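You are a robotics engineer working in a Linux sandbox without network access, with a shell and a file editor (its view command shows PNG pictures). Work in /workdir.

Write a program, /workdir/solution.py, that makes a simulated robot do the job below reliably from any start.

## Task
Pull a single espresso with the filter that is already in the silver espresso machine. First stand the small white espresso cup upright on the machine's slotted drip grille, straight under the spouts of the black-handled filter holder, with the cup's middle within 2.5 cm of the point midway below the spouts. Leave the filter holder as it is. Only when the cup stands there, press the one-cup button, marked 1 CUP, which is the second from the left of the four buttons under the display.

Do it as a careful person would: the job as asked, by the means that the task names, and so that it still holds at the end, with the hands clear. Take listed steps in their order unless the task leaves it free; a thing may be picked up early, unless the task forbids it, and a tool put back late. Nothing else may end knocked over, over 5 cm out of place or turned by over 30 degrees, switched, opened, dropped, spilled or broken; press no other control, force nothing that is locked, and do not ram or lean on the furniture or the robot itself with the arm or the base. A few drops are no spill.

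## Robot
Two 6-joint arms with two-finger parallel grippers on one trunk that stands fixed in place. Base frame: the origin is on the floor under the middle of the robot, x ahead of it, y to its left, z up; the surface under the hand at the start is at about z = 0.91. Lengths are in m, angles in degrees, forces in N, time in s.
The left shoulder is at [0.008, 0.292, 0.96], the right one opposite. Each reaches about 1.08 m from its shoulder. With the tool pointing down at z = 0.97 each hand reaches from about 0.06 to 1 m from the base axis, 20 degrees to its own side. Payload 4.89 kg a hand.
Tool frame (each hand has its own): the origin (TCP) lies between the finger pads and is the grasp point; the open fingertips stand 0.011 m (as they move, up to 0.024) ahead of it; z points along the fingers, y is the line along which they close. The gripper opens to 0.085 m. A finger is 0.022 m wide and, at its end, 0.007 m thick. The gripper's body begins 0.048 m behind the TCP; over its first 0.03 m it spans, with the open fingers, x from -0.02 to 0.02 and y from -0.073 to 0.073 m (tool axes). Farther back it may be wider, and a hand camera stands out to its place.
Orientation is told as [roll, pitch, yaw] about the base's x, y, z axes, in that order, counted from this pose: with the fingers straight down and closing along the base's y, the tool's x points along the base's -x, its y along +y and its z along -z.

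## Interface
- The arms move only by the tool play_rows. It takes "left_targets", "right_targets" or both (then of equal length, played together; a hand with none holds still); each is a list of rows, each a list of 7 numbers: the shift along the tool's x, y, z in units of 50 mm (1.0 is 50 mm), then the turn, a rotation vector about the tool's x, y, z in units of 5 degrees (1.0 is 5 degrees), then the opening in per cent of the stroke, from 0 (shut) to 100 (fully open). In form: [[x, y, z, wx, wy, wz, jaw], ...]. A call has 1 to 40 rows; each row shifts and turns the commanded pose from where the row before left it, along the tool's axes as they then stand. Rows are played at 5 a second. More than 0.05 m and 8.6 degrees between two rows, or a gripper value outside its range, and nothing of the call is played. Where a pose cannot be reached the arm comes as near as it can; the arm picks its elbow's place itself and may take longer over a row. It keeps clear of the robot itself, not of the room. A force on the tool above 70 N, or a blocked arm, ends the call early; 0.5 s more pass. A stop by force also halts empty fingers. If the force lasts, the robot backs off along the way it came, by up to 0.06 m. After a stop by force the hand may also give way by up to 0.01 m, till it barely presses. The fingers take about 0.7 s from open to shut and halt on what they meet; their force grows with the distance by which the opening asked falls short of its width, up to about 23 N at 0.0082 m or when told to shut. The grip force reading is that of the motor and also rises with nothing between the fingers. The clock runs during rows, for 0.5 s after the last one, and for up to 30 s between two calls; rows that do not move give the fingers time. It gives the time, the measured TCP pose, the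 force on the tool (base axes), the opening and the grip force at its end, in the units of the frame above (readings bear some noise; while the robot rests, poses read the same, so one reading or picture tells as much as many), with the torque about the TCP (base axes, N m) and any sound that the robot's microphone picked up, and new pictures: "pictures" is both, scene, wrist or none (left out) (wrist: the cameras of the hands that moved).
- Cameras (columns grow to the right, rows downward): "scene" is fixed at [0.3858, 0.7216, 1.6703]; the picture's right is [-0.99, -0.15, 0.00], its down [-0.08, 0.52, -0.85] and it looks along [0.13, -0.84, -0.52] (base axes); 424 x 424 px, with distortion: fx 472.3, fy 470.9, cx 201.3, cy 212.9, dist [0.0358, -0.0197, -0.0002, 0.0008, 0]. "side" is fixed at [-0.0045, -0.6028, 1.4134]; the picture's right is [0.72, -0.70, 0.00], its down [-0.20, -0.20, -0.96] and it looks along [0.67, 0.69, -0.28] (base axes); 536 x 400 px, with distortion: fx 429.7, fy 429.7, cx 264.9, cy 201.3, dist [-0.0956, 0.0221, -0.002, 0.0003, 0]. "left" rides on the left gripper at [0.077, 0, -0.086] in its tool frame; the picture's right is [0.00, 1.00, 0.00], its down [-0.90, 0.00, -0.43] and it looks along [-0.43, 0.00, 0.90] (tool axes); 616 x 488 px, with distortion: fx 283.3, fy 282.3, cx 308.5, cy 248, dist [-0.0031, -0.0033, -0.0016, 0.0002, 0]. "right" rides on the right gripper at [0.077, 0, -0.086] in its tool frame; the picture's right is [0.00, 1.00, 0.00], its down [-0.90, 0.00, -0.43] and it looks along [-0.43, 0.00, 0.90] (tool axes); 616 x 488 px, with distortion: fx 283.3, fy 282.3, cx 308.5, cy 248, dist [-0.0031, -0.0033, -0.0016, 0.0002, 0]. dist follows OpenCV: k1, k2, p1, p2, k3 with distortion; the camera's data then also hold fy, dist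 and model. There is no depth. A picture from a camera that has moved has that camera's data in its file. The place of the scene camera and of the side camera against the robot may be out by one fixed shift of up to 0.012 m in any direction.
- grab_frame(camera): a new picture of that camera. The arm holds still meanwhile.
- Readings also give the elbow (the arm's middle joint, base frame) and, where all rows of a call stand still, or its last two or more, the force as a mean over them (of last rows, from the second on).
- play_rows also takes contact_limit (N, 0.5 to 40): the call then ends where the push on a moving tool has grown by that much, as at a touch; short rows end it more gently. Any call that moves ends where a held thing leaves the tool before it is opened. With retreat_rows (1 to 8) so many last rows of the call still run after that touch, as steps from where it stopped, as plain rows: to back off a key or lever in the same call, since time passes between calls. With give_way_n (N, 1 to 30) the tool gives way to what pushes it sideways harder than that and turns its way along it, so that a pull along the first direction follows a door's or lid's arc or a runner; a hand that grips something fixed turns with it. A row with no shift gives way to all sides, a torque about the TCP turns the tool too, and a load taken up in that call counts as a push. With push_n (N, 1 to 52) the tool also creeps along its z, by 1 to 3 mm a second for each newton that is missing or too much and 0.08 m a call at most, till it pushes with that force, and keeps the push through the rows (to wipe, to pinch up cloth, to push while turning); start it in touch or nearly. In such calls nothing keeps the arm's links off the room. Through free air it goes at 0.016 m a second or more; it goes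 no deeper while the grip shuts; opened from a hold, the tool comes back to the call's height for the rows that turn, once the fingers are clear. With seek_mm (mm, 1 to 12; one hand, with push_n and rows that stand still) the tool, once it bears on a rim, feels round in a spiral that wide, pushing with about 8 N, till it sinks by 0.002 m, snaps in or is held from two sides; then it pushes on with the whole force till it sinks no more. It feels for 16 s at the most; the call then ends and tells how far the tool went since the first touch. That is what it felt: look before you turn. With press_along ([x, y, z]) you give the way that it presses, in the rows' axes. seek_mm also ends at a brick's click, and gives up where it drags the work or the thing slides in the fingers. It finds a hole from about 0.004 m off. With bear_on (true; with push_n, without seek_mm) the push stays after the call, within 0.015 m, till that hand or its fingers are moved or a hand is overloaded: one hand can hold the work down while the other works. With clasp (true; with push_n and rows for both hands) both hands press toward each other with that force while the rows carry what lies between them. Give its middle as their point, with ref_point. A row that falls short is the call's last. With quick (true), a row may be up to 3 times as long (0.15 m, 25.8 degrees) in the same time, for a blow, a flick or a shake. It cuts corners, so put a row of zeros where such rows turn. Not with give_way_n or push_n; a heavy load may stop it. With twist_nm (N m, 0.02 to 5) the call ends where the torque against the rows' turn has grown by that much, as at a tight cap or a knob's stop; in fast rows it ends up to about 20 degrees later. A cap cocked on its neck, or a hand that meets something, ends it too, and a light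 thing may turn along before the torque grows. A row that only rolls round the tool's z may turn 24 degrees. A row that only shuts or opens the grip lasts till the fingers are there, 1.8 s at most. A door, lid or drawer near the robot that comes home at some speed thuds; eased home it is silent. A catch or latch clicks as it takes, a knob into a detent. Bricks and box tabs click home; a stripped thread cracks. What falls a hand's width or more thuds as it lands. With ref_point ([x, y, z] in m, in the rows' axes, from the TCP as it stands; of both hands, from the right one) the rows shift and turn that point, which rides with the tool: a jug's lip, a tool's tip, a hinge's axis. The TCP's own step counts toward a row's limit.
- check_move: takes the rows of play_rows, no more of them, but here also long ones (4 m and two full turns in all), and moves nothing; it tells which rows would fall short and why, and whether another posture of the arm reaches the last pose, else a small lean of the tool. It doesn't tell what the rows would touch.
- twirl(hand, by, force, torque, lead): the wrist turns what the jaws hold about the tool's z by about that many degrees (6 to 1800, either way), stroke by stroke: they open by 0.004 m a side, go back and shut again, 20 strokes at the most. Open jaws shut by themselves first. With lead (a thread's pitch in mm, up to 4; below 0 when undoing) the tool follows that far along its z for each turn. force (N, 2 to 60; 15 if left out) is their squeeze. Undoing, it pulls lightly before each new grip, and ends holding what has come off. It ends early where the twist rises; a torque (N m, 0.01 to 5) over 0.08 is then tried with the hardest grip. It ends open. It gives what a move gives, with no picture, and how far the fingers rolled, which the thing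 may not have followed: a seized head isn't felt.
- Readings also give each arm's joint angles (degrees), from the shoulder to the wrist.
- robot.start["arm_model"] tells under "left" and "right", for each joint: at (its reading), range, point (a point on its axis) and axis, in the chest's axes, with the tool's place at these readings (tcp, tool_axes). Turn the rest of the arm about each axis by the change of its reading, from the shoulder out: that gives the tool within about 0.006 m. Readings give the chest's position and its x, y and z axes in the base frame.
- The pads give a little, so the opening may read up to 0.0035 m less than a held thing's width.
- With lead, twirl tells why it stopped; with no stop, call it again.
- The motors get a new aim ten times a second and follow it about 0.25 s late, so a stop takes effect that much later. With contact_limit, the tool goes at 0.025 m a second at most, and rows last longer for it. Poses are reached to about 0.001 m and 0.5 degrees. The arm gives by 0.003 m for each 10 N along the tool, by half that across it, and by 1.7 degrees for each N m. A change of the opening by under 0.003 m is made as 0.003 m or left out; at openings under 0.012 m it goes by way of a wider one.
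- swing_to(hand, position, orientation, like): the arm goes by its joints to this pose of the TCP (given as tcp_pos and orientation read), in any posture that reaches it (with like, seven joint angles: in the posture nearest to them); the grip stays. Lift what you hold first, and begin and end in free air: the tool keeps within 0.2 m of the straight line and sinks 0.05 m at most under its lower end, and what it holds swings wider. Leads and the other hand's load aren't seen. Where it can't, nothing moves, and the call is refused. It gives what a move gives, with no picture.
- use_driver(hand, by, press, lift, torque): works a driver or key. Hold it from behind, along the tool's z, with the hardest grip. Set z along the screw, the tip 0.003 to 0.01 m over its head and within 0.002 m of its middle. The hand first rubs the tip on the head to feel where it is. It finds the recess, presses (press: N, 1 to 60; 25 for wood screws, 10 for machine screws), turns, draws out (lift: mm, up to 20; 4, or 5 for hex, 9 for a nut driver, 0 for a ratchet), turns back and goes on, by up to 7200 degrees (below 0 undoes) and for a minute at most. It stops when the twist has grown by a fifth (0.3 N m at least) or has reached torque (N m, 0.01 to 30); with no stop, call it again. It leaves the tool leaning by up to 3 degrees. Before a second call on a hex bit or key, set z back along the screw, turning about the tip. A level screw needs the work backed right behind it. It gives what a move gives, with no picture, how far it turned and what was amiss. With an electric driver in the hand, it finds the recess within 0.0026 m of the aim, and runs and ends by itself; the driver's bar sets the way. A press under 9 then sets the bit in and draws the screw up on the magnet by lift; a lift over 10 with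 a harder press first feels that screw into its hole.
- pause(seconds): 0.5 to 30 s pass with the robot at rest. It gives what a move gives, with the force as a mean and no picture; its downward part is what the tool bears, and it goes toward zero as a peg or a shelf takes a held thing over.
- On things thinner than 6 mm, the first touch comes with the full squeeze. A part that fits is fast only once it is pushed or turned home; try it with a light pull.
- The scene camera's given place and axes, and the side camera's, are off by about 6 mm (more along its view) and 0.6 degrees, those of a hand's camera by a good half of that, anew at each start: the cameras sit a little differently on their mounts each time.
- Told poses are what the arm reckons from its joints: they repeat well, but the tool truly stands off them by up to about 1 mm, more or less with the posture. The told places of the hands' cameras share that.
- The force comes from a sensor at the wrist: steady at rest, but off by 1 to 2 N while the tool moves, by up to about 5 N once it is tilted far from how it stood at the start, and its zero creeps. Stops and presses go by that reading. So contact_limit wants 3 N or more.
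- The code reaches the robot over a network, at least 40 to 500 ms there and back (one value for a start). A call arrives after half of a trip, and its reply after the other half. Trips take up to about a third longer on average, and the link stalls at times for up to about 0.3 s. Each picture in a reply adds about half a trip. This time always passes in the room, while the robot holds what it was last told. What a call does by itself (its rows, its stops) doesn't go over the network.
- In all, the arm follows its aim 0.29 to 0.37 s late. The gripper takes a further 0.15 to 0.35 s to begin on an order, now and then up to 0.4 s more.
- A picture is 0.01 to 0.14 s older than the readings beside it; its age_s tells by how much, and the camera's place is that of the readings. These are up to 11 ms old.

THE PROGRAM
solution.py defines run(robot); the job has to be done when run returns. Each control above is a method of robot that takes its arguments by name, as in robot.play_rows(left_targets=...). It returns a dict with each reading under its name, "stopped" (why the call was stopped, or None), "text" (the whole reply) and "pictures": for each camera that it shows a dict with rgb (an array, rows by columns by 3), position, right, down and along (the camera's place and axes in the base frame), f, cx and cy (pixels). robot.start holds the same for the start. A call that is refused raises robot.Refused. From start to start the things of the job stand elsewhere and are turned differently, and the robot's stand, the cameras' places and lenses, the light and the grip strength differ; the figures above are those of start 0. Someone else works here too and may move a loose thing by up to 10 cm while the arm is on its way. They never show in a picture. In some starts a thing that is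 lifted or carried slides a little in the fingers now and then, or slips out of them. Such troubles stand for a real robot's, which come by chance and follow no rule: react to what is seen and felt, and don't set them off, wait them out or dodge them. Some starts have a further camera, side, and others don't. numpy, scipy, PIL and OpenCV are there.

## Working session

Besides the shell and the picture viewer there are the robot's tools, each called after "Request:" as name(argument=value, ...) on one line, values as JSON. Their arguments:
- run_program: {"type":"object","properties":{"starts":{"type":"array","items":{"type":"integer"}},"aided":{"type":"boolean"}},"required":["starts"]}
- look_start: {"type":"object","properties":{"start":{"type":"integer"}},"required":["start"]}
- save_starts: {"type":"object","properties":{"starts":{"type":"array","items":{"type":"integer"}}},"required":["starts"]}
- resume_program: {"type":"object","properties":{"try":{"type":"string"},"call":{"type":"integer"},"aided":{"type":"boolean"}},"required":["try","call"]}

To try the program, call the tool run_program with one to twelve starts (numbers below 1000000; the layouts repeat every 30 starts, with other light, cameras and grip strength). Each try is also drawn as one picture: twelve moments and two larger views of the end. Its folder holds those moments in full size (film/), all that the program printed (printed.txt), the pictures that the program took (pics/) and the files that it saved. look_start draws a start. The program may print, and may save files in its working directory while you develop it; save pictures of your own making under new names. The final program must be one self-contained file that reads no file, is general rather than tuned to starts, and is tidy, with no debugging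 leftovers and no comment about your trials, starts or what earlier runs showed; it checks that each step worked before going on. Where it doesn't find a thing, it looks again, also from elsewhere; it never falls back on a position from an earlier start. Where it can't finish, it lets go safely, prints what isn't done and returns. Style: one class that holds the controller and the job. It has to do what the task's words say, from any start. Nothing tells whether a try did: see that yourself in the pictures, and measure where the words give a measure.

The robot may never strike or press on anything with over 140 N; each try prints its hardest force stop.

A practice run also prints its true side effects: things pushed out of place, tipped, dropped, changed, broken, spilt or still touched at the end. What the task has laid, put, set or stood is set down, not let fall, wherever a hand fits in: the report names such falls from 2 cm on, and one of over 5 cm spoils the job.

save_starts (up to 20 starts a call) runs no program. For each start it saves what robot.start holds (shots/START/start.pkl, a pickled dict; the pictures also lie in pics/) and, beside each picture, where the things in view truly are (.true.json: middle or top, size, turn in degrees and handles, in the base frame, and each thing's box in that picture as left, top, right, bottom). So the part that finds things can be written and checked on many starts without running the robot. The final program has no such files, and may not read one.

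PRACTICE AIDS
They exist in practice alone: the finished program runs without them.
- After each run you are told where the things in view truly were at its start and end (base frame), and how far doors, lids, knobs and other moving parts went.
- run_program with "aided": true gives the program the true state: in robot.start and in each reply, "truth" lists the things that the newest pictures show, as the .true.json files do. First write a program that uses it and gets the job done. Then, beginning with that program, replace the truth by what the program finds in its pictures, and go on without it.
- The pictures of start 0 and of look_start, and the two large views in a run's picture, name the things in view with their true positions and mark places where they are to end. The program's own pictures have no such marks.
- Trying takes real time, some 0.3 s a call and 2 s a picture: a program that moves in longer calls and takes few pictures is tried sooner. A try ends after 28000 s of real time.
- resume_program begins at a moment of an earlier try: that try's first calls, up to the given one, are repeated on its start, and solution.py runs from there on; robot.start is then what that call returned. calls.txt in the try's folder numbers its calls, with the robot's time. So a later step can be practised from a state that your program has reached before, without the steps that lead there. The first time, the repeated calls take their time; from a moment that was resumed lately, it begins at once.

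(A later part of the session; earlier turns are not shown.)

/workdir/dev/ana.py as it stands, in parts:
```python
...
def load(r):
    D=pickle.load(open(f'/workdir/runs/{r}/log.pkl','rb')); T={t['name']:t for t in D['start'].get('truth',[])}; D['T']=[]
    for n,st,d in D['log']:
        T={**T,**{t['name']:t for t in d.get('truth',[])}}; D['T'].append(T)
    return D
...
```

View /tmp/ends.png

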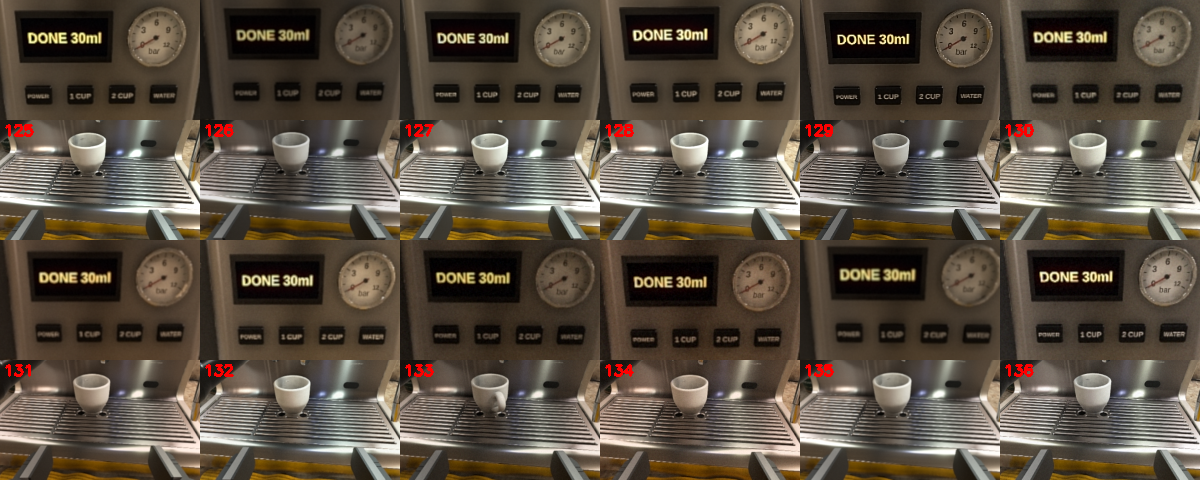

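View /tmp/seq.png

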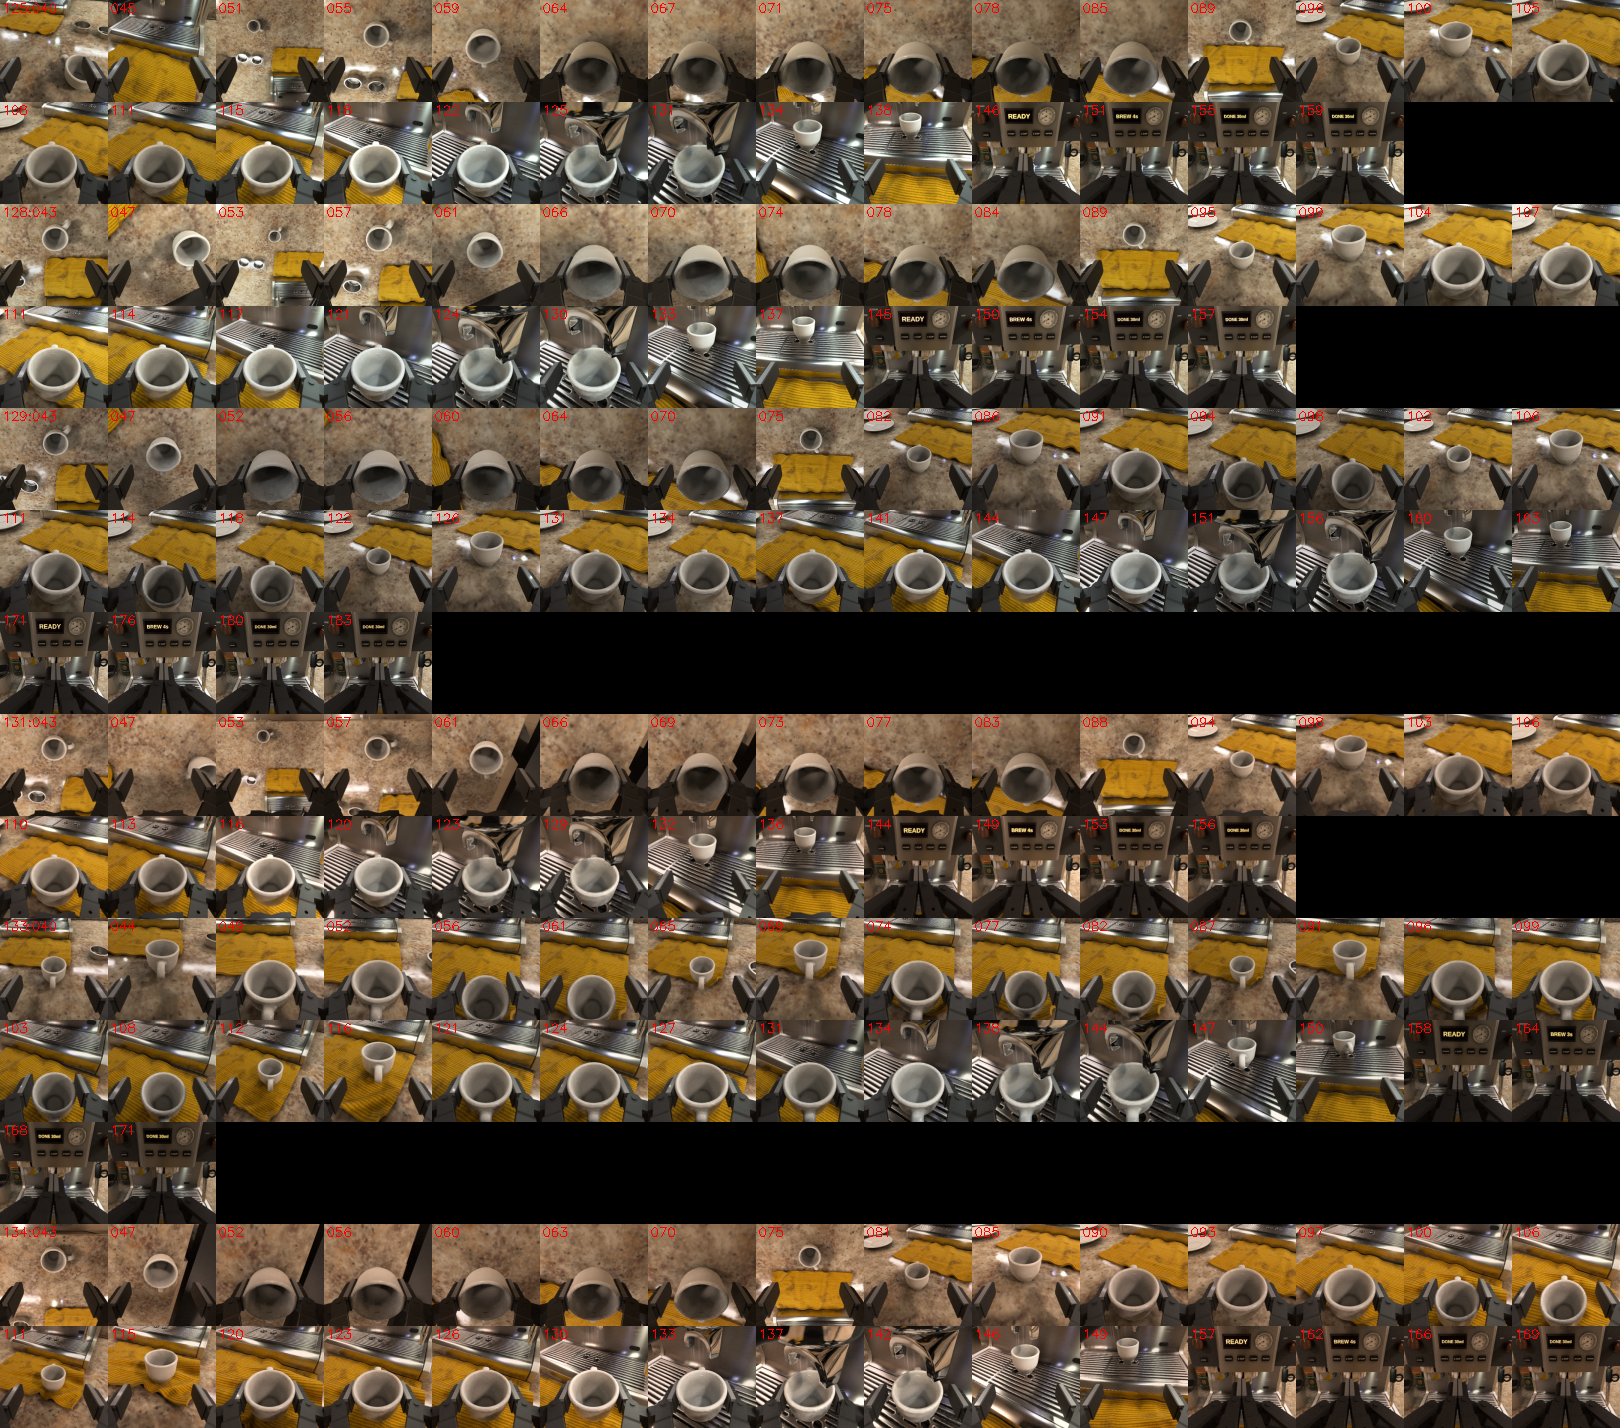

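```bash
cd /workdir && python - <<'E'
import cv2,glob,json,numpy as np
ims=[]
for n in ('093','097','100','106','111','115'):
    p=f'runs/022_start134/pics/{n}_right.png'
    im=cv2.imread(p); j=json.load(open(p[:-4]+'.json'))
    print(n,np.round(j['position'],4), np.round(j['along'],3))
    cv2.putText(im,n,(5,25),0,.8,(0,0,255),2); ims.append(cv2.resize(im,(462,366),interpolation=cv2.INTER_AREA))
cv2.imwrite('/tmp/c134.png',np.vstack([np.hstack(ims[:3]),np.hstack(ims[3:])]))
E
ls runs/022_start134 runs/022_start134/film | head -40
```

```text
093 [ 0.3935 -0.0127  1.0726] [ 0.686  0.358 -0.633]
097 [ 0.4744 -0.0564  1.0727] [ 0.686  0.358 -0.633]
100 [ 0.5568 -0.1002  1.0726] [ 0.686  0.359 -0.633]
106 [ 0.5567 -0.1005  1.0708] [ 0.687  0.359 -0.632]
111 [ 0.4734 -0.1419  1.1092] [ 0.685  0.358 -0.634]
115 [ 0.491  -0.1329  1.0524] [ 0.686  0.358 -0.634]
runs/022_start134:
calls.txt
film
film.png
pics
printed.txt
solution.py

runs/022_start134/film:
00_0s.png
01_22s.png
02_34s.png
03_54s.png
04_74s.png
05_88s.png
06_106s.png
07_121s.png
08_142s.png
09_168s.png
10_188s.png
11_227s.png
```

View /tmp/c134.png

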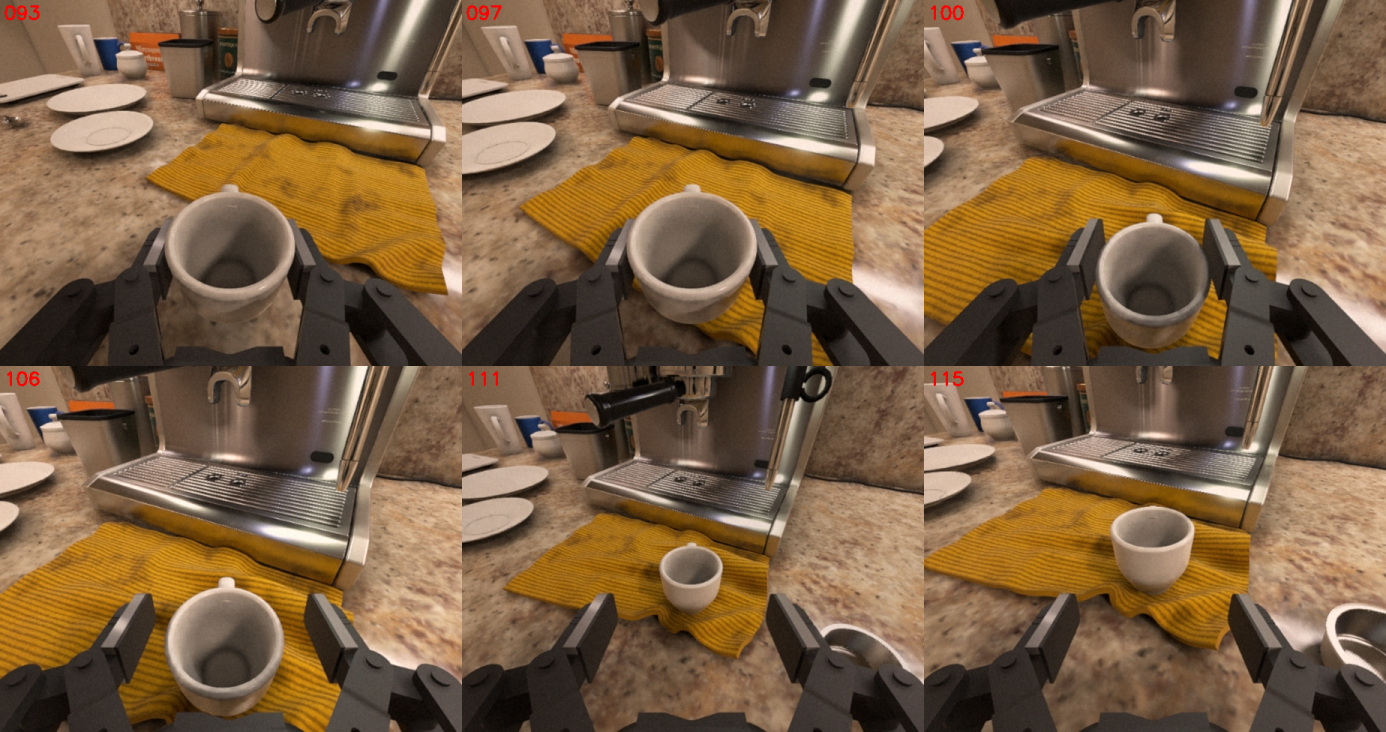

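Request:
run_program(starts=[137,138,139,140,141,142,143,144,145,146,147,148])

```text
start 137: the program ran to its end; ended at 152 s after 106 calls; force stops 0; side effects: none; picture: runs/023_start137/film.png
truly, at the start (base frame, m): espresso cup middle [0.509, -0.073, 0.938], turned -166.0 degrees; brewing spot top [0.887, 0.05, 0.961], turned -90.0 degrees; one-cup button middle [0.807, 0.067, 1.202], slid to -0.0 (shut 0.0, open 0.002)
truly, at the end (base frame, m): espresso cup middle [0.879, 0.045, 0.989], turned -152.0 degrees; brewing spot top [0.887, 0.05, 0.961], turned -90.0 degrees; one-cup button middle [0.807, 0.067, 1.202], slid to -0.0 (shut 0.0, open 0.002); power button middle [0.807, 0.101, 1.202], slid to -0.0 (shut 0.0, open 0.002); two-cup button middle [0.807, 0.033, 1.202], slid to -0.0 (shut 0.0, open 0.002); hot water button middle [0.807, -0.001, 1.202], slid to -0.0 (shut 0.0, open 0.002); pressure needle middle [0.806, 0.01, 1.247], turned to 0.0 degrees (shut 0.0, open 240.0); portafilter middle [0.826, 0.068, 1.088], turned -105.0 degrees; grind size dial middle [0.835, 0.188, 1.238], turned to 60.0 degrees (shut 0.0, open 120.0); grind button middle [0.845, 0.188, 1.185], slid to -0.0 (shut 0.0, open 0.002); steam knob middle [0.835, -0.088, 1.228], turned to 0.0 degrees (shut 0.0, open 90.0); steam wand middle [0.853, -0.099, 1.093], turned to -0.0 degrees (shut 0.0, open 38.0); yellow microfibre cloth middle [0.673, 0.025, 0.915], its own corners [[0.582, 0.179, 0.916], [0.573, -0.114, 0.925], [0.767, -0.13, 0.914], [0.774, 0.173, 0.913]], 98% lying open; drip tray middle [0.852, 0.05, 0.939], turned -90.0 degrees; drip grille middle [0.866, 0.05, 0.957], turned -90.0 degrees; hopper lid middle [0.96,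 0.155, 1.38], turned -90.0 degrees
truly, parts that move: one-cup button slides from 0 (shut) to 2 (open) mm: -0 at the start, -0 to 1.7 on the way, -0 at the end; hot water button slides from 0 (shut) to 2 (open) mm: -0 at the start, -0 to -0 on the way, -0 at the end; two-cup button slides from 0 (shut) to 2 (open) mm: -0 at the start, -0 to -0 on the way, -0 at the end; steam knob turns from 0 (shut) to 90 (open) degrees: 0 at the start, 0 to 0 on the way, 0 at the end; power button slides from 0 (shut) to 2 (open) mm: -0 at the start, -0 to -0 on the way, -0 at the end; steam wand turns from 0 (shut) to 38 (open) degrees: -0 at the start, -0 to -0 on the way, -0 at the end; grind size dial turns from 0 (shut) to 120 (open) degrees: 60 at the start, 60 to 60 on the way, 60 at the end; grind button slides from 0 (shut) to 2 (open) mm: -0 at the start, -0 to -0 on the way, -0 at the end
Done: the cup stands under the spouts and one espresso is pulled.

start 138: the program ran to its end; ended at 118 s after 87 calls; force stops 0; side effects: none; picture: runs/023_start138/film.png
truly, at the start (base frame, m): espresso cup middle [0.441, -0.092, 0.938], turned -172.0 degrees; brewing spot top [0.887, 0.05, 0.961], turned -90.0 degrees; one-cup button middle [0.807, 0.067, 1.202], slid to -0.0 (shut 0.0, open 0.002)
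truly, at the end (base frame, m): espresso cup middle [0.878, 0.044, 0.989], turned -152.0 degrees; brewing spot top [0.887, 0.05, 0.961], turned -90.0 degrees; one-cup button middle [0.807, 0.067, 1.202], slid to -0.0 (shut 0.0, open 0.002); power button middle [0.807, 0.101, 1.202], slid to -0.0 (shut 0.0, open 0.002); two-cup button middle [0.807, 0.033, 1.202], slid to -0.0 (shut 0.0, open 0.002); hot water button middle [0.807, -0.001, 1.202], slid to -0.0 (shut 0.0, open 0.002); pressure needle middle [0.806, 0.01, 1.247], turned to 0.0 degrees (shut 0.0, open 240.0); portafilter middle [0.826, 0.068, 1.088], turned -105.0 degrees; grind size dial middle [0.835, 0.188, 1.238], turned to 60.0 degrees (shut 0.0, open 120.0); grind button middle [0.845, 0.188, 1.185], slid to -0.0 (shut 0.0, open 0.002); steam knob middle [0.835, -0.088, 1.228], turned to 0.0 degrees (shut 0.0, open 90.0); steam wand middle [0.853, -0.099, 1.093], turned to -0.0 degrees (shut 0.0, open 38.0); yellow microfibre cloth middle [0.673, 0.025, 0.915], its own corners [[0.582, 0.179, 0.916], [0.573, -0.114, 0.925], [0.767, -0.13, 0.914], [0.774, 0.173, 0.913]], 98% lying open; drip tray middle [0.852, 0.05, 0.939], turned -90.0 degrees; drip grille middle [0.866, 0.05, 0.957], turned -90.0 degrees; hopper lid middle [0.96, 0.155, 1.38], turned -90.0 degrees
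truly, parts that move: one-cup button slides from 0 (shut) to 2 (open) mm: -0 at the start, -0 to 1.6 on the way, -0 at the end; hot water button slides from 0 (shut) to 2 (open) mm: -0 at the start, -0 to -0 on the way, -0 at the end; two-cup button slides from 0 (shut) to 2 (open) mm: -0 at the start, -0 to -0 on the way, -0 at the end; steam knob turns from 0 (shut) to 90 (open) degrees: 0 at the start, 0 to 0 on the way, 0 at the end; power button slides from 0 (shut) to 2 (open) mm: -0 at the start, -0 to -0 on the way, -0 at the end; steam wand turns from 0 (shut) to 38 (open) degrees: -0 at the start, -0 to -0 on the way, -0 at the end; grind size dial turns from 0 (shut) to 120 (open) degrees: 60 at the start, 60 to 60 on the way, 60 at the end; grind button slides from 0 (shut) to 2 (open) mm: -0 at the start, -0 to -0 on the way, -0 at the end
Done: the cup stands under the spouts and one espresso is pulled.

start 139: the program ran to its end; ended at 178 s after 127 calls; force stops 0; side effects: none; picture: runs/023_start139/film.png
truly, at the start (base frame, m): espresso cup middle [0.339, -0.091, 0.938], turned -99.0 degrees; brewing spot top [0.837, 0.05, 0.961], turned -90.0 degrees; one-cup button middle [0.757, 0.067, 1.202], slid to -0.0 (shut 0.0, open 0.002); power button middle [0.757, 0.101, 1.202], slid to -0.0 (shut 0.0, open 0.002); two-cup button middle [0.757, 0.033, 1.202], slid to -0.0 (shut 0.0, open 0.002); grind size dial middle [0.785, 0.188, 1.238], turned to 60.0 degrees (shut 0.0, open 120.0); hot water button middle [0.757, -0.001, 1.202], slid to -0.0 (shut 0.0, open 0.002); steam knob middle [0.785, -0.088, 1.228], turned to 0.0 degrees (shut 0.0, open 90.0)
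truly, at the end (base frame, m): espresso cup middle [0.847, 0.055, 0.989], turned 28.0 degrees; brewing spot top [0.837, 0.05, 0.961], turned -90.0 degrees; one-cup button middle [0.757, 0.067, 1.202], slid to -0.0 (shut 0.0, open 0.002); two-cup button middle [0.757, 0.033, 1.202], slid to -0.0 (shut 0.0, open 0.002); power button middle [0.757, 0.101, 1.202], slid to -0.0 (shut 0.0, open 0.002); hot water button middle [0.757, -0.001, 1.202], slid to -0.0 (shut 0.0, open 0.002); pressure needle middle [0.756, 0.01, 1.247], turned to 0.0 degrees (shut 0.0, open 240.0); portafilter middle [0.776, 0.068, 1.088], turned -105.0 degrees; grind size dial middle [0.785, 0.188, 1.238], turned to 60.0 degrees (shut 0.0, open 120.0); grind button middle [0.795, 0.188, 1.185], slid to -0.0 (shut 0.0, open 0.002); steam knob middle [0.785, -0.088, 1.228], turned to 0.0 degrees (shut 0.0, open 90.0); steam wand middle [0.803, -0.099, 1.093], turned to -0.0 degrees (shut 0.0, open 38.0); yellow microfibre cloth middle [0.623, 0.025, 0.915], its own corners [[0.532, 0.179, 0.916], [0.523, -0.114, 0.925], [0.717, -0.13, 0.914], [0.724, 0.173, 0.913]], 98% lying open; drip tray middle [0.802, 0.05, 0.939], turned -90.0 degrees; drip grille middle [0.816, 0.05, 0.957], turned -90.0 degrees; hopper lid middle [0.91, 0.155, 1.38], turned -90.0 degrees
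truly, parts that move: one-cup button slides from 0 (shut) to 2 (open) mm: -0 at the start, -0 to 1.4 on the way, -0 at the end; power button slides from 0 (shut) to 2 (open) mm: -0 at the start, -0 to -0 on the way, -0 at the end; two-cup button slides from 0 (shut) to 2 (open) mm: -0 at the start, -0 to -0 on the way, -0 at the end; grind size dial turns from 0 (shut) to 120 (open) degrees: 60 at the start, 60 to 60 on the way, 60 at the end; hot water button slides from 0 (shut) to 2 (open) mm: -0 at the start, -0 to -0 on the way, -0 at the end; steam knob turns from 0 (shut) to 90 (open) degrees: 0 at the start, 0 to 0 on the way, 0 at the end; steam wand turns from 0 (shut) to 38 (open) degrees: -0 at the start, -0 to -0 on the way, -0 at the end; grind button slides from 0 (shut) to 2 (open) mm: -0 at the start, -0 to -0 on the way, -0 at the end
Done: the cup stands under the spouts and one espresso is pulled.

start 140: the program ran to its end; ended at 175 s after 119 calls; force stops 0; side effects: none; picture: runs/023_start140/film.png
truly, at the start (base frame, m): espresso cup middle [0.384, -0.062, 0.938], turned 65.0 degrees; brewing spot top [0.887, 0.05, 0.961], turned -90.0 degrees; one-cup button middle [0.807, 0.067, 1.202], slid to -0.0 (shut 0.0, open 0.002)
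truly, at the end (base frame, m): espresso cup middle [0.896, 0.055, 0.989], turned 28.0 degrees; brewing spot top [0.887, 0.05, 0.961], turned -90.0 degrees; one-cup button middle [0.807, 0.067, 1.202], slid to -0.0 (shut 0.0, open 0.002); two-cup button middle [0.807, 0.033, 1.202], slid to -0.0 (shut 0.0, open 0.002); power button middle [0.807, 0.101, 1.202], slid to -0.0 (shut 0.0, open 0.002); hot water button middle [0.807, -0.001, 1.202], slid to -0.0 (shut 0.0, open 0.002); pressure needle middle [0.806, 0.01, 1.247], turned to 0.0 degrees (shut 0.0, open 240.0); portafilter middle [0.826, 0.068, 1.088], turned -105.0 degrees; grind size dial middle [0.835, 0.188, 1.238], turned to 60.0 degrees (shut 0.0, open 120.0); grind button middle [0.845, 0.188, 1.185], slid to -0.0 (shut 0.0, open 0.002); steam knob middle [0.835, -0.088, 1.228], turned to 0.0 degrees (shut 0.0, open 90.0); steam wand middle [0.853, -0.099, 1.093], turned to -0.0 degrees (shut 0.0, open 38.0); yellow microfibre cloth middle [0.673, 0.025, 0.915], its own corners [[0.582, 0.179, 0.916], [0.573, -0.114, 0.925], [0.767, -0.13, 0.914], [0.774, 0.173, 0.913]], 98% lying open; drip tray middle [0.852, 0.05, 0.939], turned -90.0 degrees; drip grille middle [0.866, 0.05, 0.957], turned -90.0 degrees; hopper lid middle [0.96, 0.155, 1.38], turned -90.0 degrees
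truly, parts that move: one-cup button slides from 0 (shut) to 2 (open) mm: -0 at the start, -0 to 1.5 on the way, -0 at the end; hot water button slides from 0 (shut) to 2 (open) mm: -0 at the start, -0 to -0 on the way, -0 at the end; two-cup button slides from 0 (shut) to 2 (open) mm: -0 at the start, -0 to -0 on the way, -0 at the end; steam knob turns from 0 (shut) to 90 (open) degrees: 0 at the start, 0 to 0 on the way, 0 at the end; power button slides from 0 (shut) to 2 (open) mm: -0 at the start, -0 to -0 on the way, -0 at the end; steam wand turns from 0 (shut) to 38 (open) degrees: -0 at the start, -0 to -0 on the way, -0 at the end; grind size dial turns from 0 (shut) to 120 (open) degrees: 60 at the start, 60 to 60 on the way, 60 at the end; grind button slides from 0 (shut) to 2 (open) mm: -0 at the start, -0 to -0 on the way, -0 at the end
Done: the cup stands under the spouts and one espresso is pulled.

start 141: the program ran to its end; ended at 134 s after 87 calls; force stops 0; side effects: none; picture: runs/023_start141/film.png
truly, at the start (base frame, m): espresso cup middle [0.463, 0.005, 0.938], turned -177.0 degrees; brewing spot top [0.887, 0.1, 0.961], turned -90.0 degrees; one-cup button middle [0.807, 0.117, 1.202], slid to -0.0 (shut 0.0, open 0.002)
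truly, at the end (base frame, m): espresso cup middle [0.877, 0.098, 0.989], turned -161.0 degrees; brewing spot top [0.887, 0.1, 0.961], turned -90.0 degrees; one-cup button middle [0.807, 0.117, 1.202], slid to -0.0 (shut 0.0, open 0.002); two-cup button middle [0.807, 0.083, 1.202], slid to -0.0 (shut 0.0, open 0.002); power button middle [0.807, 0.151, 1.202], slid to -0.0 (shut 0.0, open 0.002); hot water button middle [0.807, 0.049, 1.202], slid to -0.0 (shut 0.0, open 0.002); pressure needle middle [0.806, 0.06, 1.247], turned to 0.0 degrees (shut 0.0, open 240.0); portafilter middle [0.826, 0.118, 1.088], turned -105.0 degrees; grind size dial middle [0.835, 0.238, 1.238], turned to 60.0 degrees (shut 0.0, open 120.0); grind button middle [0.845, 0.238, 1.185], slid to -0.0 (shut 0.0, open 0.002); steam knob middle [0.835, -0.038, 1.228], turned to 0.0 degrees (shut 0.0, open 90.0); steam wand middle [0.853, -0.049, 1.093], turned to -0.0 degrees (shut 0.0, open 38.0); yellow microfibre cloth middle [0.673, 0.075, 0.915], its own corners [[0.582, 0.229, 0.916], [0.573, -0.064, 0.925], [0.767, -0.08, 0.914], [0.774, 0.223, 0.913]], 98% lying open; drip tray middle [0.852, 0.1, 0.939], turned -90.0 degrees; drip grille middle [0.866, 0.1, 0.957], turned -90.0 degrees; hopper lid middle [0.96, 0.205, 1.38], turned -90.0 degrees
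truly, parts that move: one-cup button slides from 0 (shut) to 2 (open) mm: -0 at the start, -0 to 1.7 on the way, -0 at the end; hot water button slides from 0 (shut) to 2 (open) mm: -0 at the start, -0 to -0 on the way, -0 at the end; steam knob turns from 0 (shut) to 90 (open) degrees: 0 at the start, 0 to 0 on the way, 0 at the end; two-cup button slides from 0 (shut) to 2 (open) mm: -0 at the start, -0 to -0 on the way, -0 at the end; steam wand turns from 0 (shut) to 38 (open) degrees: -0 at the start, -0 to -0 on the way, -0 at the end; power button slides from 0 (shut) to 2 (open) mm: -0 at the start, -0 to -0 on the way, -0 at the end; grind size dial turns from 0 (shut) to 120 (open) degrees: 60 at the start, 60 to 60 on the way, 60 at the end; grind button slides from 0 (shut) to 2 (open) mm: -0 at the start, -0 to -0 on the way, -0 at the end
Done: the cup stands under the spouts and one espresso is pulled.

start 142: the program ran to its end; ended at 198 s after 119 calls; force stops 0; side effects: none; picture: runs/023_start142/film.png
truly, at the start (base frame, m): espresso cup middle [0.229, -0.077, 0.938], turned 97.0 degrees; brewing spot top [0.787, 0.05, 0.961], turned -90.0 degrees; one-cup button middle [0.707, 0.067, 1.202], slid to -0.0 (shut 0.0, open 0.002); power button middle [0.707, 0.101, 1.202], slid to -0.0 (shut 0.0, open 0.002); two-cup button middle [0.707, 0.033, 1.202], slid to -0.0 (shut 0.0, open 0.002); hot water button middle [0.707, -0.001, 1.202], slid to -0.0 (shut 0.0, open 0.002); steam knob middle [0.735, -0.088, 1.228], turned to 0.0 degrees (shut 0.0, open 90.0); grind size dial middle [0.735, 0.188, 1.238], turned to 60.0 degrees (shut 0.0, open 120.0); grind button middle [0.745, 0.188, 1.185], slid to -0.0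 (shut 0.0, open 0.002); portafilter middle [0.726, 0.068, 1.088], turned -105.0 degrees; steam wand middle [0.753, -0.099, 1.093], turned to -0.0 degrees (shut 0.0, open 38.0); double filter basket middle [0.555, -0.225, 0.923], turned -90.0 degrees
truly, at the end (base frame, m): espresso cup middle [0.797, 0.055, 0.989], turned 28.0 degrees; brewing spot top [0.787, 0.05, 0.961], turned -90.0 degrees; one-cup button middle [0.707, 0.067, 1.202], slid to -0.0 (shut 0.0, open 0.002); power button middle [0.707, 0.101, 1.202], slid to -0.0 (shut 0.0, open 0.002); two-cup button middle [0.707, 0.033, 1.202], slid to -0.0 (shut 0.0, open 0.002); hot water button middle [0.707, -0.001, 1.202], slid to -0.0 (shut 0.0, open 0.002); pressure needle middle [0.706, 0.01, 1.247], turned to 0.0 degrees (shut 0.0, open 240.0); portafilter middle [0.726, 0.068, 1.088], turned -105.0 degrees; grind size dial middle [0.735, 0.188, 1.238], turned to 60.0 degrees (shut 0.0, open 120.0); grind button middle [0.745, 0.188, 1.185], slid to -0.0 (shut 0.0, open 0.002); steam knob middle [0.735, -0.088, 1.228], turned to 0.0 degrees (shut 0.0, open 90.0); steam wand middle [0.753, -0.099, 1.093], turned to -0.0 degrees (shut 0.0, open 38.0); yellow microfibre cloth middle [0.573, 0.025, 0.915], its own corners [[0.482, 0.179, 0.916], [0.473, -0.113, 0.925], [0.667, -0.13, 0.914], [0.674, 0.173, 0.913]], 98% lying open; drip tray middle [0.752, 0.05, 0.939], turned -90.0 degrees; drip grille middle [0.766, 0.05, 0.957], turned -90.0 degrees; hopper lid middle [0.86, 0.155, 1.38], turned -90.0 degrees
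truly, parts that move: one-cup button slides from 0 (shut) to 2 (open) mm: -0 at the start, -0 to 1.7 on the way, -0 at the end; power button slides from 0 (shut) to 2 (open) mm: -0 at the start, -0 to -0 on the way, -0 at the end; two-cup button slides from 0 (shut) to 2 (open) mm: -0 at the start, -0 to -0 on the way, -0 at the end; hot water button slides from 0 (shut) to 2 (open) mm: -0 at the start, -0 to -0 on the way, -0 at the end; steam knob turns from 0 (shut) to 90 (open) degrees: 0 at the start, 0 to 0 on the way, 0 at the end; grind size dial turns from 0 (shut) to 120 (open) degrees: 60 at the start, 60 to 60 on the way, 60 at the end; grind button slides from 0 (shut) to 2 (open) mm: -0 at the start, -0 to -0 on the way, -0 at the end; steam wand turns from 0 (shut) to 38 (open) degrees: -0 at the start, -0 to -0 on the way, -0 at the end
Done: the cup stands under the spouts and one espresso is pulled.

start 143: the program ran to its end; ended at 230 s after 127 calls; force stops 0; side effects: none; picture: runs/023_start143/film.png
truly, at the start (base frame, m): espresso cup middle [0.456, 0.036, 0.938], turned 112.0 degrees; brewing spot top [0.837, 0.1, 0.961], turned -90.0 degrees; one-cup button middle [0.757, 0.117, 1.202], slid to -0.0 (shut 0.0, open 0.002); steam knob middle [0.785, -0.038, 1.228], turned to 0.0 degrees (shut 0.0, open 90.0); hot water button middle [0.757, 0.049, 1.202], slid to -0.0 (shut 0.0, open 0.002); two-cup button middle [0.757, 0.083, 1.202], slid to -0.0 (shut 0.0, open 0.002)
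truly, at the end (base frame, m): espresso cup middle [0.848, 0.106, 0.989], turned 28.0 degrees; brewing spot top [0.837, 0.1, 0.961], turned -90.0 degrees; one-cup button middle [0.757, 0.117, 1.202], slid to -0.0 (shut 0.0, open 0.002); two-cup button middle [0.757, 0.083, 1.202], slid to -0.0 (shut 0.0, open 0.002); power button middle [0.757, 0.151, 1.202], slid to -0.0 (shut 0.0, open 0.002); hot water button middle [0.757, 0.049, 1.202], slid to -0.0 (shut 0.0, open 0.002); pressure needle middle [0.756, 0.06, 1.247], turned to 0.0 degrees (shut 0.0, open 240.0); portafilter middle [0.776, 0.118, 1.088], turned -105.0 degrees; grind size dial middle [0.785, 0.238, 1.238], turned to 60.0 degrees (shut 0.0, open 120.0); grind button middle [0.795, 0.238, 1.185], slid to -0.0 (shut 0.0, open 0.002); steam knob middle [0.785, -0.038, 1.228], turned to 0.0 degrees (shut 0.0, open 90.0); steam wand middle [0.803, -0.049, 1.093], turned to -0.0 degrees (shut 0.0, open 38.0); yellow microfibre cloth middle [0.623, 0.075, 0.915], its own corners [[0.532, 0.229, 0.916], [0.523, -0.063, 0.925], [0.717, -0.08, 0.914], [0.724, 0.223, 0.913]], 98% lying open; drip tray middle [0.802, 0.1, 0.939], turned -90.0 degrees; drip grille middle [0.816, 0.1, 0.957], turned -90.0 degrees; hopper lid middle [0.91, 0.205, 1.38], turned -90.0 degrees
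truly, parts that move: one-cup button slides from 0 (shut) to 2 (open) mm: -0 at the start, -0 to 1.6 on the way, -0 at the end; steam knob turns from 0 (shut) to 90 (open) degrees: 0 at the start, 0 to 0 on the way, 0 at the end; hot water button slides from 0 (shut) to 2 (open) mm: -0 at the start, -0 to -0 on the way, -0 at the end; two-cup button slides from 0 (shut) to 2 (open) mm: -0 at the start, -0 to -0 on the way, -0 at the end; power button slides from 0 (shut) to 2 (open) mm: -0 at the start, -0 to -0 on the way, -0 at the end; steam wand turns from 0 (shut) to 38 (open) degrees: -0 at the start, -0 to -0 on the way, -0 at the end; grind size dial turns from 0 (shut) to 120 (open) degrees: 60 at the start, 60 to 60 on the way, 60 at the end; grind button slides from 0 (shut) to 2 (open) mm: -0 at the start, -0 to -0 on the way, -0 at the end
Done: the cup stands under the spouts and one espresso is pulled.

start 144: the program ran to its end; ended at 195 s after 119 calls; force stops 0; side effects: none; picture: runs/023_start144/film.png
truly, at the start (base frame, m): espresso cup middle [0.305, -0.143, 0.938], turned -21.0 degrees; brewing spot top [0.837, 0.0, 0.961], turned -90.0 degrees; one-cup button middle [0.757, 0.017, 1.202], slid to -0.0 (shut 0.0, open 0.002); hot water button middle [0.757, -0.051, 1.202], slid to -0.0 (shut 0.0, open 0.002); power button middle [0.757, 0.051, 1.202], slid to -0.0 (shut 0.0, open 0.002); two-cup button middle [0.757, -0.017, 1.202], slid to -0.0 (shut 0.0, open 0.002); steam knob middle [0.785, -0.138, 1.228], turned to 0.0 degrees (shut 0.0, open 90.0); grind size dial middle [0.785, 0.138, 1.238], turned to 60.0 degrees (shut 0.0, open 120.0)
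truly, at the end (base frame, m): espresso cup middle [0.848, 0.005, 0.989], turned 29.0 degrees; brewing spot top [0.837, 0.0, 0.961], turned -90.0 degrees; one-cup button middle [0.757, 0.017, 1.202], slid to -0.0 (shut 0.0, open 0.002); power button middle [0.757, 0.051, 1.202], slid to -0.0 (shut 0.0, open 0.002); two-cup button middle [0.757, -0.017, 1.202], slid to -0.0 (shut 0.0, open 0.002); hot water button middle [0.757, -0.051, 1.202], slid to -0.0 (shut 0.0, open 0.002); pressure needle middle [0.756, -0.04, 1.247], turned to 0.0 degrees (shut 0.0, open 240.0); portafilter middle [0.776, 0.018, 1.088], turned -105.0 degrees; grind size dial middle [0.785, 0.138, 1.238], turned to 60.0 degrees (shut 0.0, open 120.0); grind button middle [0.795, 0.138, 1.185], slid to -0.0 (shut 0.0, open 0.002); steam knob middle [0.785, -0.138, 1.228], turned to 0.0 degrees (shut 0.0, open 90.0); steam wand middle [0.803, -0.149, 1.093], turned to -0.0 degrees (shut 0.0, open 38.0); yellow microfibre cloth middle [0.623, -0.025, 0.915], its own corners [[0.532, 0.129, 0.916], [0.523, -0.164, 0.925], [0.717, -0.18, 0.914], [0.724, 0.123, 0.913]], 98% lying open; drip tray middle [0.802, 0.0, 0.939], turned -90.0 degrees; drip grille middle [0.816, 0.0, 0.957], turned -90.0 degrees; hopper lid middle [0.91, 0.105, 1.38], turned -90.0 degrees
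truly, parts that move: one-cup button slides from 0 (shut) to 2 (open) mm: -0 at the start, -0 to 1.7 on the way, -0 at the end; hot water button slides from 0 (shut) to 2 (open) mm: -0 at the start, -0 to -0 on the way, -0 at the end; power button slides from 0 (shut) to 2 (open) mm: -0 at the start, -0 to -0 on the way, -0 at the end; two-cup button slides from 0 (shut) to 2 (open) mm: -0 at the start, -0 to -0 on the way, -0 at the end; steam knob turns from 0 (shut) to 90 (open) degrees: 0 at the start, 0 to 0 on the way, 0 at the end; grind size dial turns from 0 (shut) to 120 (open) degrees: 60 at the start, 60 to 60 on the way, 60 at the end; steam wand turns from 0 (shut) to 38 (open) degrees: -0 at the start, -0 to -0 on the way, -0 at the end; grind button slides from 0 (shut) to 2 (open) mm: -0 at the start, -0 to -0 on the way, -0 at the end
Done: the cup stands under the spouts and one espresso is pulled.

start 145: the program ran to its end; ended at 173 s after 119 calls; force stops 0; side effects: none; picture: runs/023_start145/film.png
truly, at the start (base frame, m): espresso cup middle [0.247, -0.025, 0.938], turned -172.0 degrees; brewing spot top [0.787, 0.05, 0.961], turned -90.0 degrees; one-cup button middle [0.707, 0.067, 1.202], slid to -0.0 (shut 0.0, open 0.002); hot water button middle [0.707, -0.001, 1.202], slid to -0.0 (shut 0.0, open 0.002); steam knob middle [0.735, -0.088, 1.228], turned to 0.0 degrees (shut 0.0, open 90.0); two-cup button middle [0.707, 0.033, 1.202], slid to -0.0 (shut 0.0, open 0.002); power button middle [0.707, 0.101, 1.202], slid to -0.0 (shut 0.0, open 0.002); grind size dial middle [0.735, 0.188, 1.238], turned to 60.0 degrees (shut 0.0, open 120.0); grind button middle [0.745, 0.188, 1.185], slid to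 -0.0 (shut 0.0, open 0.002); steam wand middle [0.753, -0.099, 1.093], turned to -0.0 degrees (shut 0.0, open 38.0); double filter basket middle [0.555, -0.225, 0.923], turned -90.0 degrees
truly, at the end (base frame, m): espresso cup middle [0.798, 0.056, 0.989], turned 28.0 degrees; brewing spot top [0.787, 0.05, 0.961], turned -90.0 degrees; one-cup button middle [0.707, 0.067, 1.202], slid to -0.0 (shut 0.0, open 0.002); power button middle [0.707, 0.101, 1.202], slid to -0.0 (shut 0.0, open 0.002); two-cup button middle [0.707, 0.033, 1.202], slid to -0.0 (shut 0.0, open 0.002); hot water button middle [0.707, -0.001, 1.202], slid to -0.0 (shut 0.0, open 0.002); pressure needle middle [0.706, 0.01, 1.247], turned to 0.0 degrees (shut 0.0, open 240.0); portafilter middle [0.726, 0.068, 1.088], turned -105.0 degrees; grind size dial middle [0.735, 0.188, 1.238], turned to 60.0 degrees (shut 0.0, open 120.0); grind button middle [0.745, 0.188, 1.185], slid to -0.0 (shut 0.0, open 0.002); steam knob middle [0.735, -0.088, 1.228], turned to 0.0 degrees (shut 0.0, open 90.0); steam wand middle [0.753, -0.099, 1.093], turned to -0.0 degrees (shut 0.0, open 38.0); yellow microfibre cloth middle [0.573, 0.025, 0.915], its own corners [[0.482, 0.179, 0.916], [0.473, -0.113, 0.925], [0.667, -0.13, 0.914], [0.674, 0.173, 0.913]], 98% lying open; drip tray middle [0.752, 0.05, 0.939], turned -90.0 degrees; drip grille middle [0.766, 0.05, 0.957], turned -90.0 degrees; hopper lid middle [0.86, 0.155, 1.38], turned -90.0 degrees
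truly, parts that move: one-cup button slides from 0 (shut) to 2 (open) mm: -0 at the start, -0 to 1.8 on the way, -0 at the end; hot water button slides from 0 (shut) to 2 (open) mm: -0 at the start, -0 to -0 on the way, -0 at the end; steam knob turns from 0 (shut) to 90 (open) degrees: 0 at the start, 0 to 0 on the way, 0 at the end; two-cup button slides from 0 (shut) to 2 (open) mm: -0 at the start, -0 to -0 on the way, -0 at the end; power button slides from 0 (shut) to 2 (open) mm: -0 at the start, -0 to -0 on the way, -0 at the end; grind size dial turns from 0 (shut) to 120 (open) degrees: 60 at the start, 60 to 60 on the way, 60 at the end; grind button slides from 0 (shut) to 2 (open) mm: -0 at the start, -0 to -0 on the way, -0 at the end; steam wand turns from 0 (shut) to 38 (open) degrees: -0 at the start, -0 to -0 on the way, -0 at the end
Done: the cup stands under the spouts and one espresso is pulled.

start 146: the program ran to its end; ended at 159 s after 116 calls; force stops 0; side effects: none; picture: runs/023_start146/film.png
truly, at the start (base frame, m): espresso cup middle [0.415, -0.133, 0.938], turned -82.0 degrees; brewing spot top [0.787, 0.0, 0.961], turned -90.0 degrees; one-cup button middle [0.707, 0.017, 1.202], slid to -0.0 (shut 0.0, open 0.002); power button middle [0.707, 0.051, 1.202], slid to -0.0 (shut 0.0, open 0.002); pressure needle middle [0.706, -0.04, 1.247], turned to 0.0 degrees (shut 0.0, open 240.0); grind size dial middle [0.735, 0.138, 1.238], turned to 60.0 degrees (shut 0.0, open 120.0); two-cup button middle [0.707, -0.017, 1.202], slid to -0.0 (shut 0.0, open 0.002); hot water button middle [0.707, -0.051, 1.202], slid to -0.0 (shut 0.0, open 0.002); steam knob middle [0.735, -0.138, 1.228], turned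 to 0.0 degrees (shut 0.0, open 90.0); grind button middle [0.745, 0.138, 1.185], slid to -0.0 (shut 0.0, open 0.002)
truly, at the end (base frame, m): espresso cup middle [0.796, 0.005, 0.989], turned 27.0 degrees; brewing spot top [0.787, 0.0, 0.961], turned -90.0 degrees; one-cup button middle [0.707, 0.017, 1.202], slid to -0.0 (shut 0.0, open 0.002); power button middle [0.707, 0.051, 1.202], slid to -0.0 (shut 0.0, open 0.002); two-cup button middle [0.707, -0.017, 1.202], slid to -0.0 (shut 0.0, open 0.002); hot water button middle [0.707, -0.051, 1.202], slid to -0.0 (shut 0.0, open 0.002); pressure needle middle [0.706, -0.04, 1.247], turned to 0.0 degrees (shut 0.0, open 240.0); portafilter middle [0.726, 0.018, 1.088], turned -105.0 degrees; grind size dial middle [0.735, 0.138, 1.238], turned to 60.0 degrees (shut 0.0, open 120.0); grind button middle [0.745, 0.138, 1.185], slid to -0.0 (shut 0.0, open 0.002); steam knob middle [0.735, -0.138, 1.228], turned to 0.0 degrees (shut 0.0, open 90.0); steam wand middle [0.753, -0.149, 1.093], turned to -0.0 degrees (shut 0.0, open 38.0); yellow microfibre cloth middle [0.573, -0.025, 0.915], its own corners [[0.482, 0.129, 0.916], [0.473, -0.164, 0.925], [0.667, -0.18, 0.914], [0.674, 0.123, 0.913]], 98% lying open; drip tray middle [0.752, 0.0, 0.939], turned -90.0 degrees; drip grille middle [0.766, 0.0, 0.957], turned -90.0 degrees; hopper lid middle [0.86, 0.105, 1.38], turned -90.0 degrees
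truly, parts that move: one-cup button slides from 0 (shut) to 2 (open) mm: -0 at the start, -0 to 1.8 on the way, -0 at the end; power button slides from 0 (shut) to 2 (open) mm: -0 at the start, -0 to -0 on the way, -0 at the end; pressure needle turns from 0 (shut) to 240 (open) degrees: 0 at the start, 0 to 0 on the way, 0 at the end; grind size dial turns from 0 (shut) to 120 (open) degrees: 60 at the start, 60 to 60 on the way, 60 at the end; two-cup button slides from 0 (shut) to 2 (open) mm: -0 at the start, -0 to -0 on the way, -0 at the end; hot water button slides from 0 (shut) to 2 (open) mm: -0 at the start, -0 to -0 on the way, -0 at the end; steam knob turns from 0 (shut) to 90 (open) degrees: 0 at the start, 0 to 0 on the way, 0 at the end; grind button slides from 0 (shut) to 2 (open) mm: -0 at the start, -0 to -0 on the way, -0 at the end
Done: the cup stands under the spouts and one espresso is pulled.

start 147: the program ran to its end; ended at 224 s after 119 calls; force stops 0; side effects: none; picture: runs/023_start147/film.png
truly, at the start (base frame, m): espresso cup middle [0.273, -0.131, 0.938], turned -173.0 degrees; brewing spot top [0.787, 0.0, 0.961], turned -90.0 degrees; one-cup button middle [0.707, 0.017, 1.202], slid to -0.0 (shut 0.0, open 0.002); power button middle [0.707, 0.051, 1.202], slid to -0.0 (shut 0.0, open 0.002); grind size dial middle [0.735, 0.138, 1.238], turned to 60.0 degrees (shut 0.0, open 120.0); two-cup button middle [0.707, -0.017, 1.202], slid to -0.0 (shut 0.0, open 0.002); grind button middle [0.745, 0.138, 1.185], slid to -0.0 (shut 0.0, open 0.002); hot water button middle [0.707, -0.051, 1.202], slid to -0.0 (shut 0.0, open 0.002); steam knob middle [0.735, -0.138, 1.228], turned to 0.0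 degrees (shut 0.0, open 90.0); portafilter middle [0.726, 0.018, 1.088], turned -105.0 degrees
truly, at the end (base frame, m): espresso cup middle [0.795, 0.009, 0.989], turned 56.0 degrees; brewing spot top [0.787, 0.0, 0.961], turned -90.0 degrees; one-cup button middle [0.707, 0.017, 1.202], slid to -0.0 (shut 0.0, open 0.002); power button middle [0.707, 0.051, 1.202], slid to -0.0 (shut 0.0, open 0.002); two-cup button middle [0.707, -0.017, 1.202], slid to -0.0 (shut 0.0, open 0.002); hot water button middle [0.707, -0.051, 1.202], slid to -0.0 (shut 0.0, open 0.002); pressure needle middle [0.706, -0.04, 1.247], turned to 0.0 degrees (shut 0.0, open 240.0); portafilter middle [0.726, 0.018, 1.088], turned -105.0 degrees; grind size dial middle [0.735, 0.138, 1.238], turned to 60.0 degrees (shut 0.0, open 120.0); grind button middle [0.745, 0.138, 1.185], slid to -0.0 (shut 0.0, open 0.002); steam knob middle [0.735, -0.138, 1.228], turned to 0.0 degrees (shut 0.0, open 90.0); steam wand middle [0.753, -0.149, 1.093], turned to -0.0 degrees (shut 0.0, open 38.0); yellow microfibre cloth middle [0.573, -0.025, 0.915], its own corners [[0.482, 0.129, 0.916], [0.473, -0.164, 0.925], [0.667, -0.18, 0.914], [0.674, 0.123, 0.913]], 98% lying open; drip tray middle [0.752, 0.0, 0.939], turned -90.0 degrees; drip grille middle [0.766, 0.0, 0.957], turned -90.0 degrees; hopper lid middle [0.86, 0.105, 1.38], turned -90.0 degrees
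truly, parts that move: one-cup button slides from 0 (shut) to 2 (open) mm: -0 at the start, -0 to 1.7 on the way, -0 at the end; power button slides from 0 (shut) to 2 (open) mm: -0 at the start, -0 to -0 on the way, -0 at the end; grind size dial turns from 0 (shut) to 120 (open) degrees: 60 at the start, 60 to 60 on the way, 60 at the end; two-cup button slides from 0 (shut) to 2 (open) mm: -0 at the start, -0 to -0 on the way, -0 at the end; grind button slides from 0 (shut) to 2 (open) mm: -0 at the start, -0 to -0 on the way, -0 at the end; hot water button slides from 0 (shut) to 2 (open) mm: -0 at the start, -0 to -0 on the way, -0 at the end; steam knob turns from 0 (shut) to 90 (open) degrees: 0 at the start, 0 to 0 on the way, 0 at the end; steam wand turns from 0 (shut) to 38 (open) degrees: -0 at the start, -0 to -0 on the way, -0 at the end
Done: the cup stands under the spouts and one espresso is pulled.

start 148: the program ran to its end; ended at 205 s after 130 calls; force stops 0; side effects: none; picture: runs/023_start148/film.png
truly, at the start (base frame, m): espresso cup middle [0.333, -0.005, 0.938], turned 119.0 degrees; brewing spot top [0.887, 0.1, 0.961], turned -90.0 degrees; one-cup button middle [0.807, 0.117, 1.202], slid to -0.0 (shut 0.0, open 0.002)
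truly, at the end (base frame, m): espresso cup middle [0.897, 0.105, 0.989], turned 28.0 degrees; brewing spot top [0.887, 0.1, 0.961], turned -90.0 degrees; one-cup button middle [0.807, 0.117, 1.202], slid to -0.0 (shut 0.0, open 0.002); power button middle [0.807, 0.151, 1.202], slid to -0.0 (shut 0.0, open 0.002); two-cup button middle [0.807, 0.083, 1.202], slid to -0.0 (shut 0.0, open 0.002); hot water button middle [0.807, 0.049, 1.202], slid to -0.0 (shut 0.0, open 0.002); pressure needle middle [0.806, 0.06, 1.247], turned to 0.0 degrees (shut 0.0, open 240.0); portafilter middle [0.826, 0.118, 1.088], turned -105.0 degrees; grind size dial middle [0.835, 0.238, 1.238], turned to 60.0 degrees (shut 0.0, open 120.0); grind button middle [0.845, 0.238, 1.185], slid to -0.0 (shut 0.0, open 0.002); steam knob middle [0.835, -0.038, 1.228], turned to 0.0 degrees (shut 0.0, open 90.0); steam wand middle [0.853, -0.049, 1.093], turned to -0.0 degrees (shut 0.0, open 38.0); yellow microfibre cloth middle [0.673, 0.075, 0.915], its own corners [[0.582, 0.229, 0.916], [0.573, -0.064, 0.925], [0.767, -0.08, 0.914], [0.774, 0.223, 0.913]], 98% lying open; drip tray middle [0.852, 0.1, 0.939], turned -90.0 degrees; drip grille middle [0.866, 0.1, 0.957], turned -90.0 degrees; hopper lid middle [0.96, 0.205, 1.38], turned -90.0 degrees
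truly, parts that move: one-cup button slides from 0 (shut) to 2 (open) mm: -0 at the start, -0 to 1.7 on the way, -0 at the end; hot water button slides from 0 (shut) to 2 (open) mm: -0 at the start, -0 to -0 on the way, -0 at the end; steam knob turns from 0 (shut) to 90 (open) degrees: 0 at the start, 0 to 0 on the way, 0 at the end; two-cup button slides from 0 (shut) to 2 (open) mm: -0 at the start, -0 to -0 on the way, -0 at the end; steam wand turns from 0 (shut) to 38 (open) degrees: -0 at the start, -0 to -0 on the way, -0 at the end; power button slides from 0 (shut) to 2 (open) mm: -0 at the start, -0 to -0 on the way, -0 at the end; grind size dial turns from 0 (shut) to 120 (open) degrees: 60 at the start, 60 to 60 on the way, 60 at the end; grind button slides from 0 (shut) to 2 (open) mm: -0 at the start, -0 to -0 on the way, -0 at the end
Done: the cup stands under the spouts and one espresso is pulled.
```

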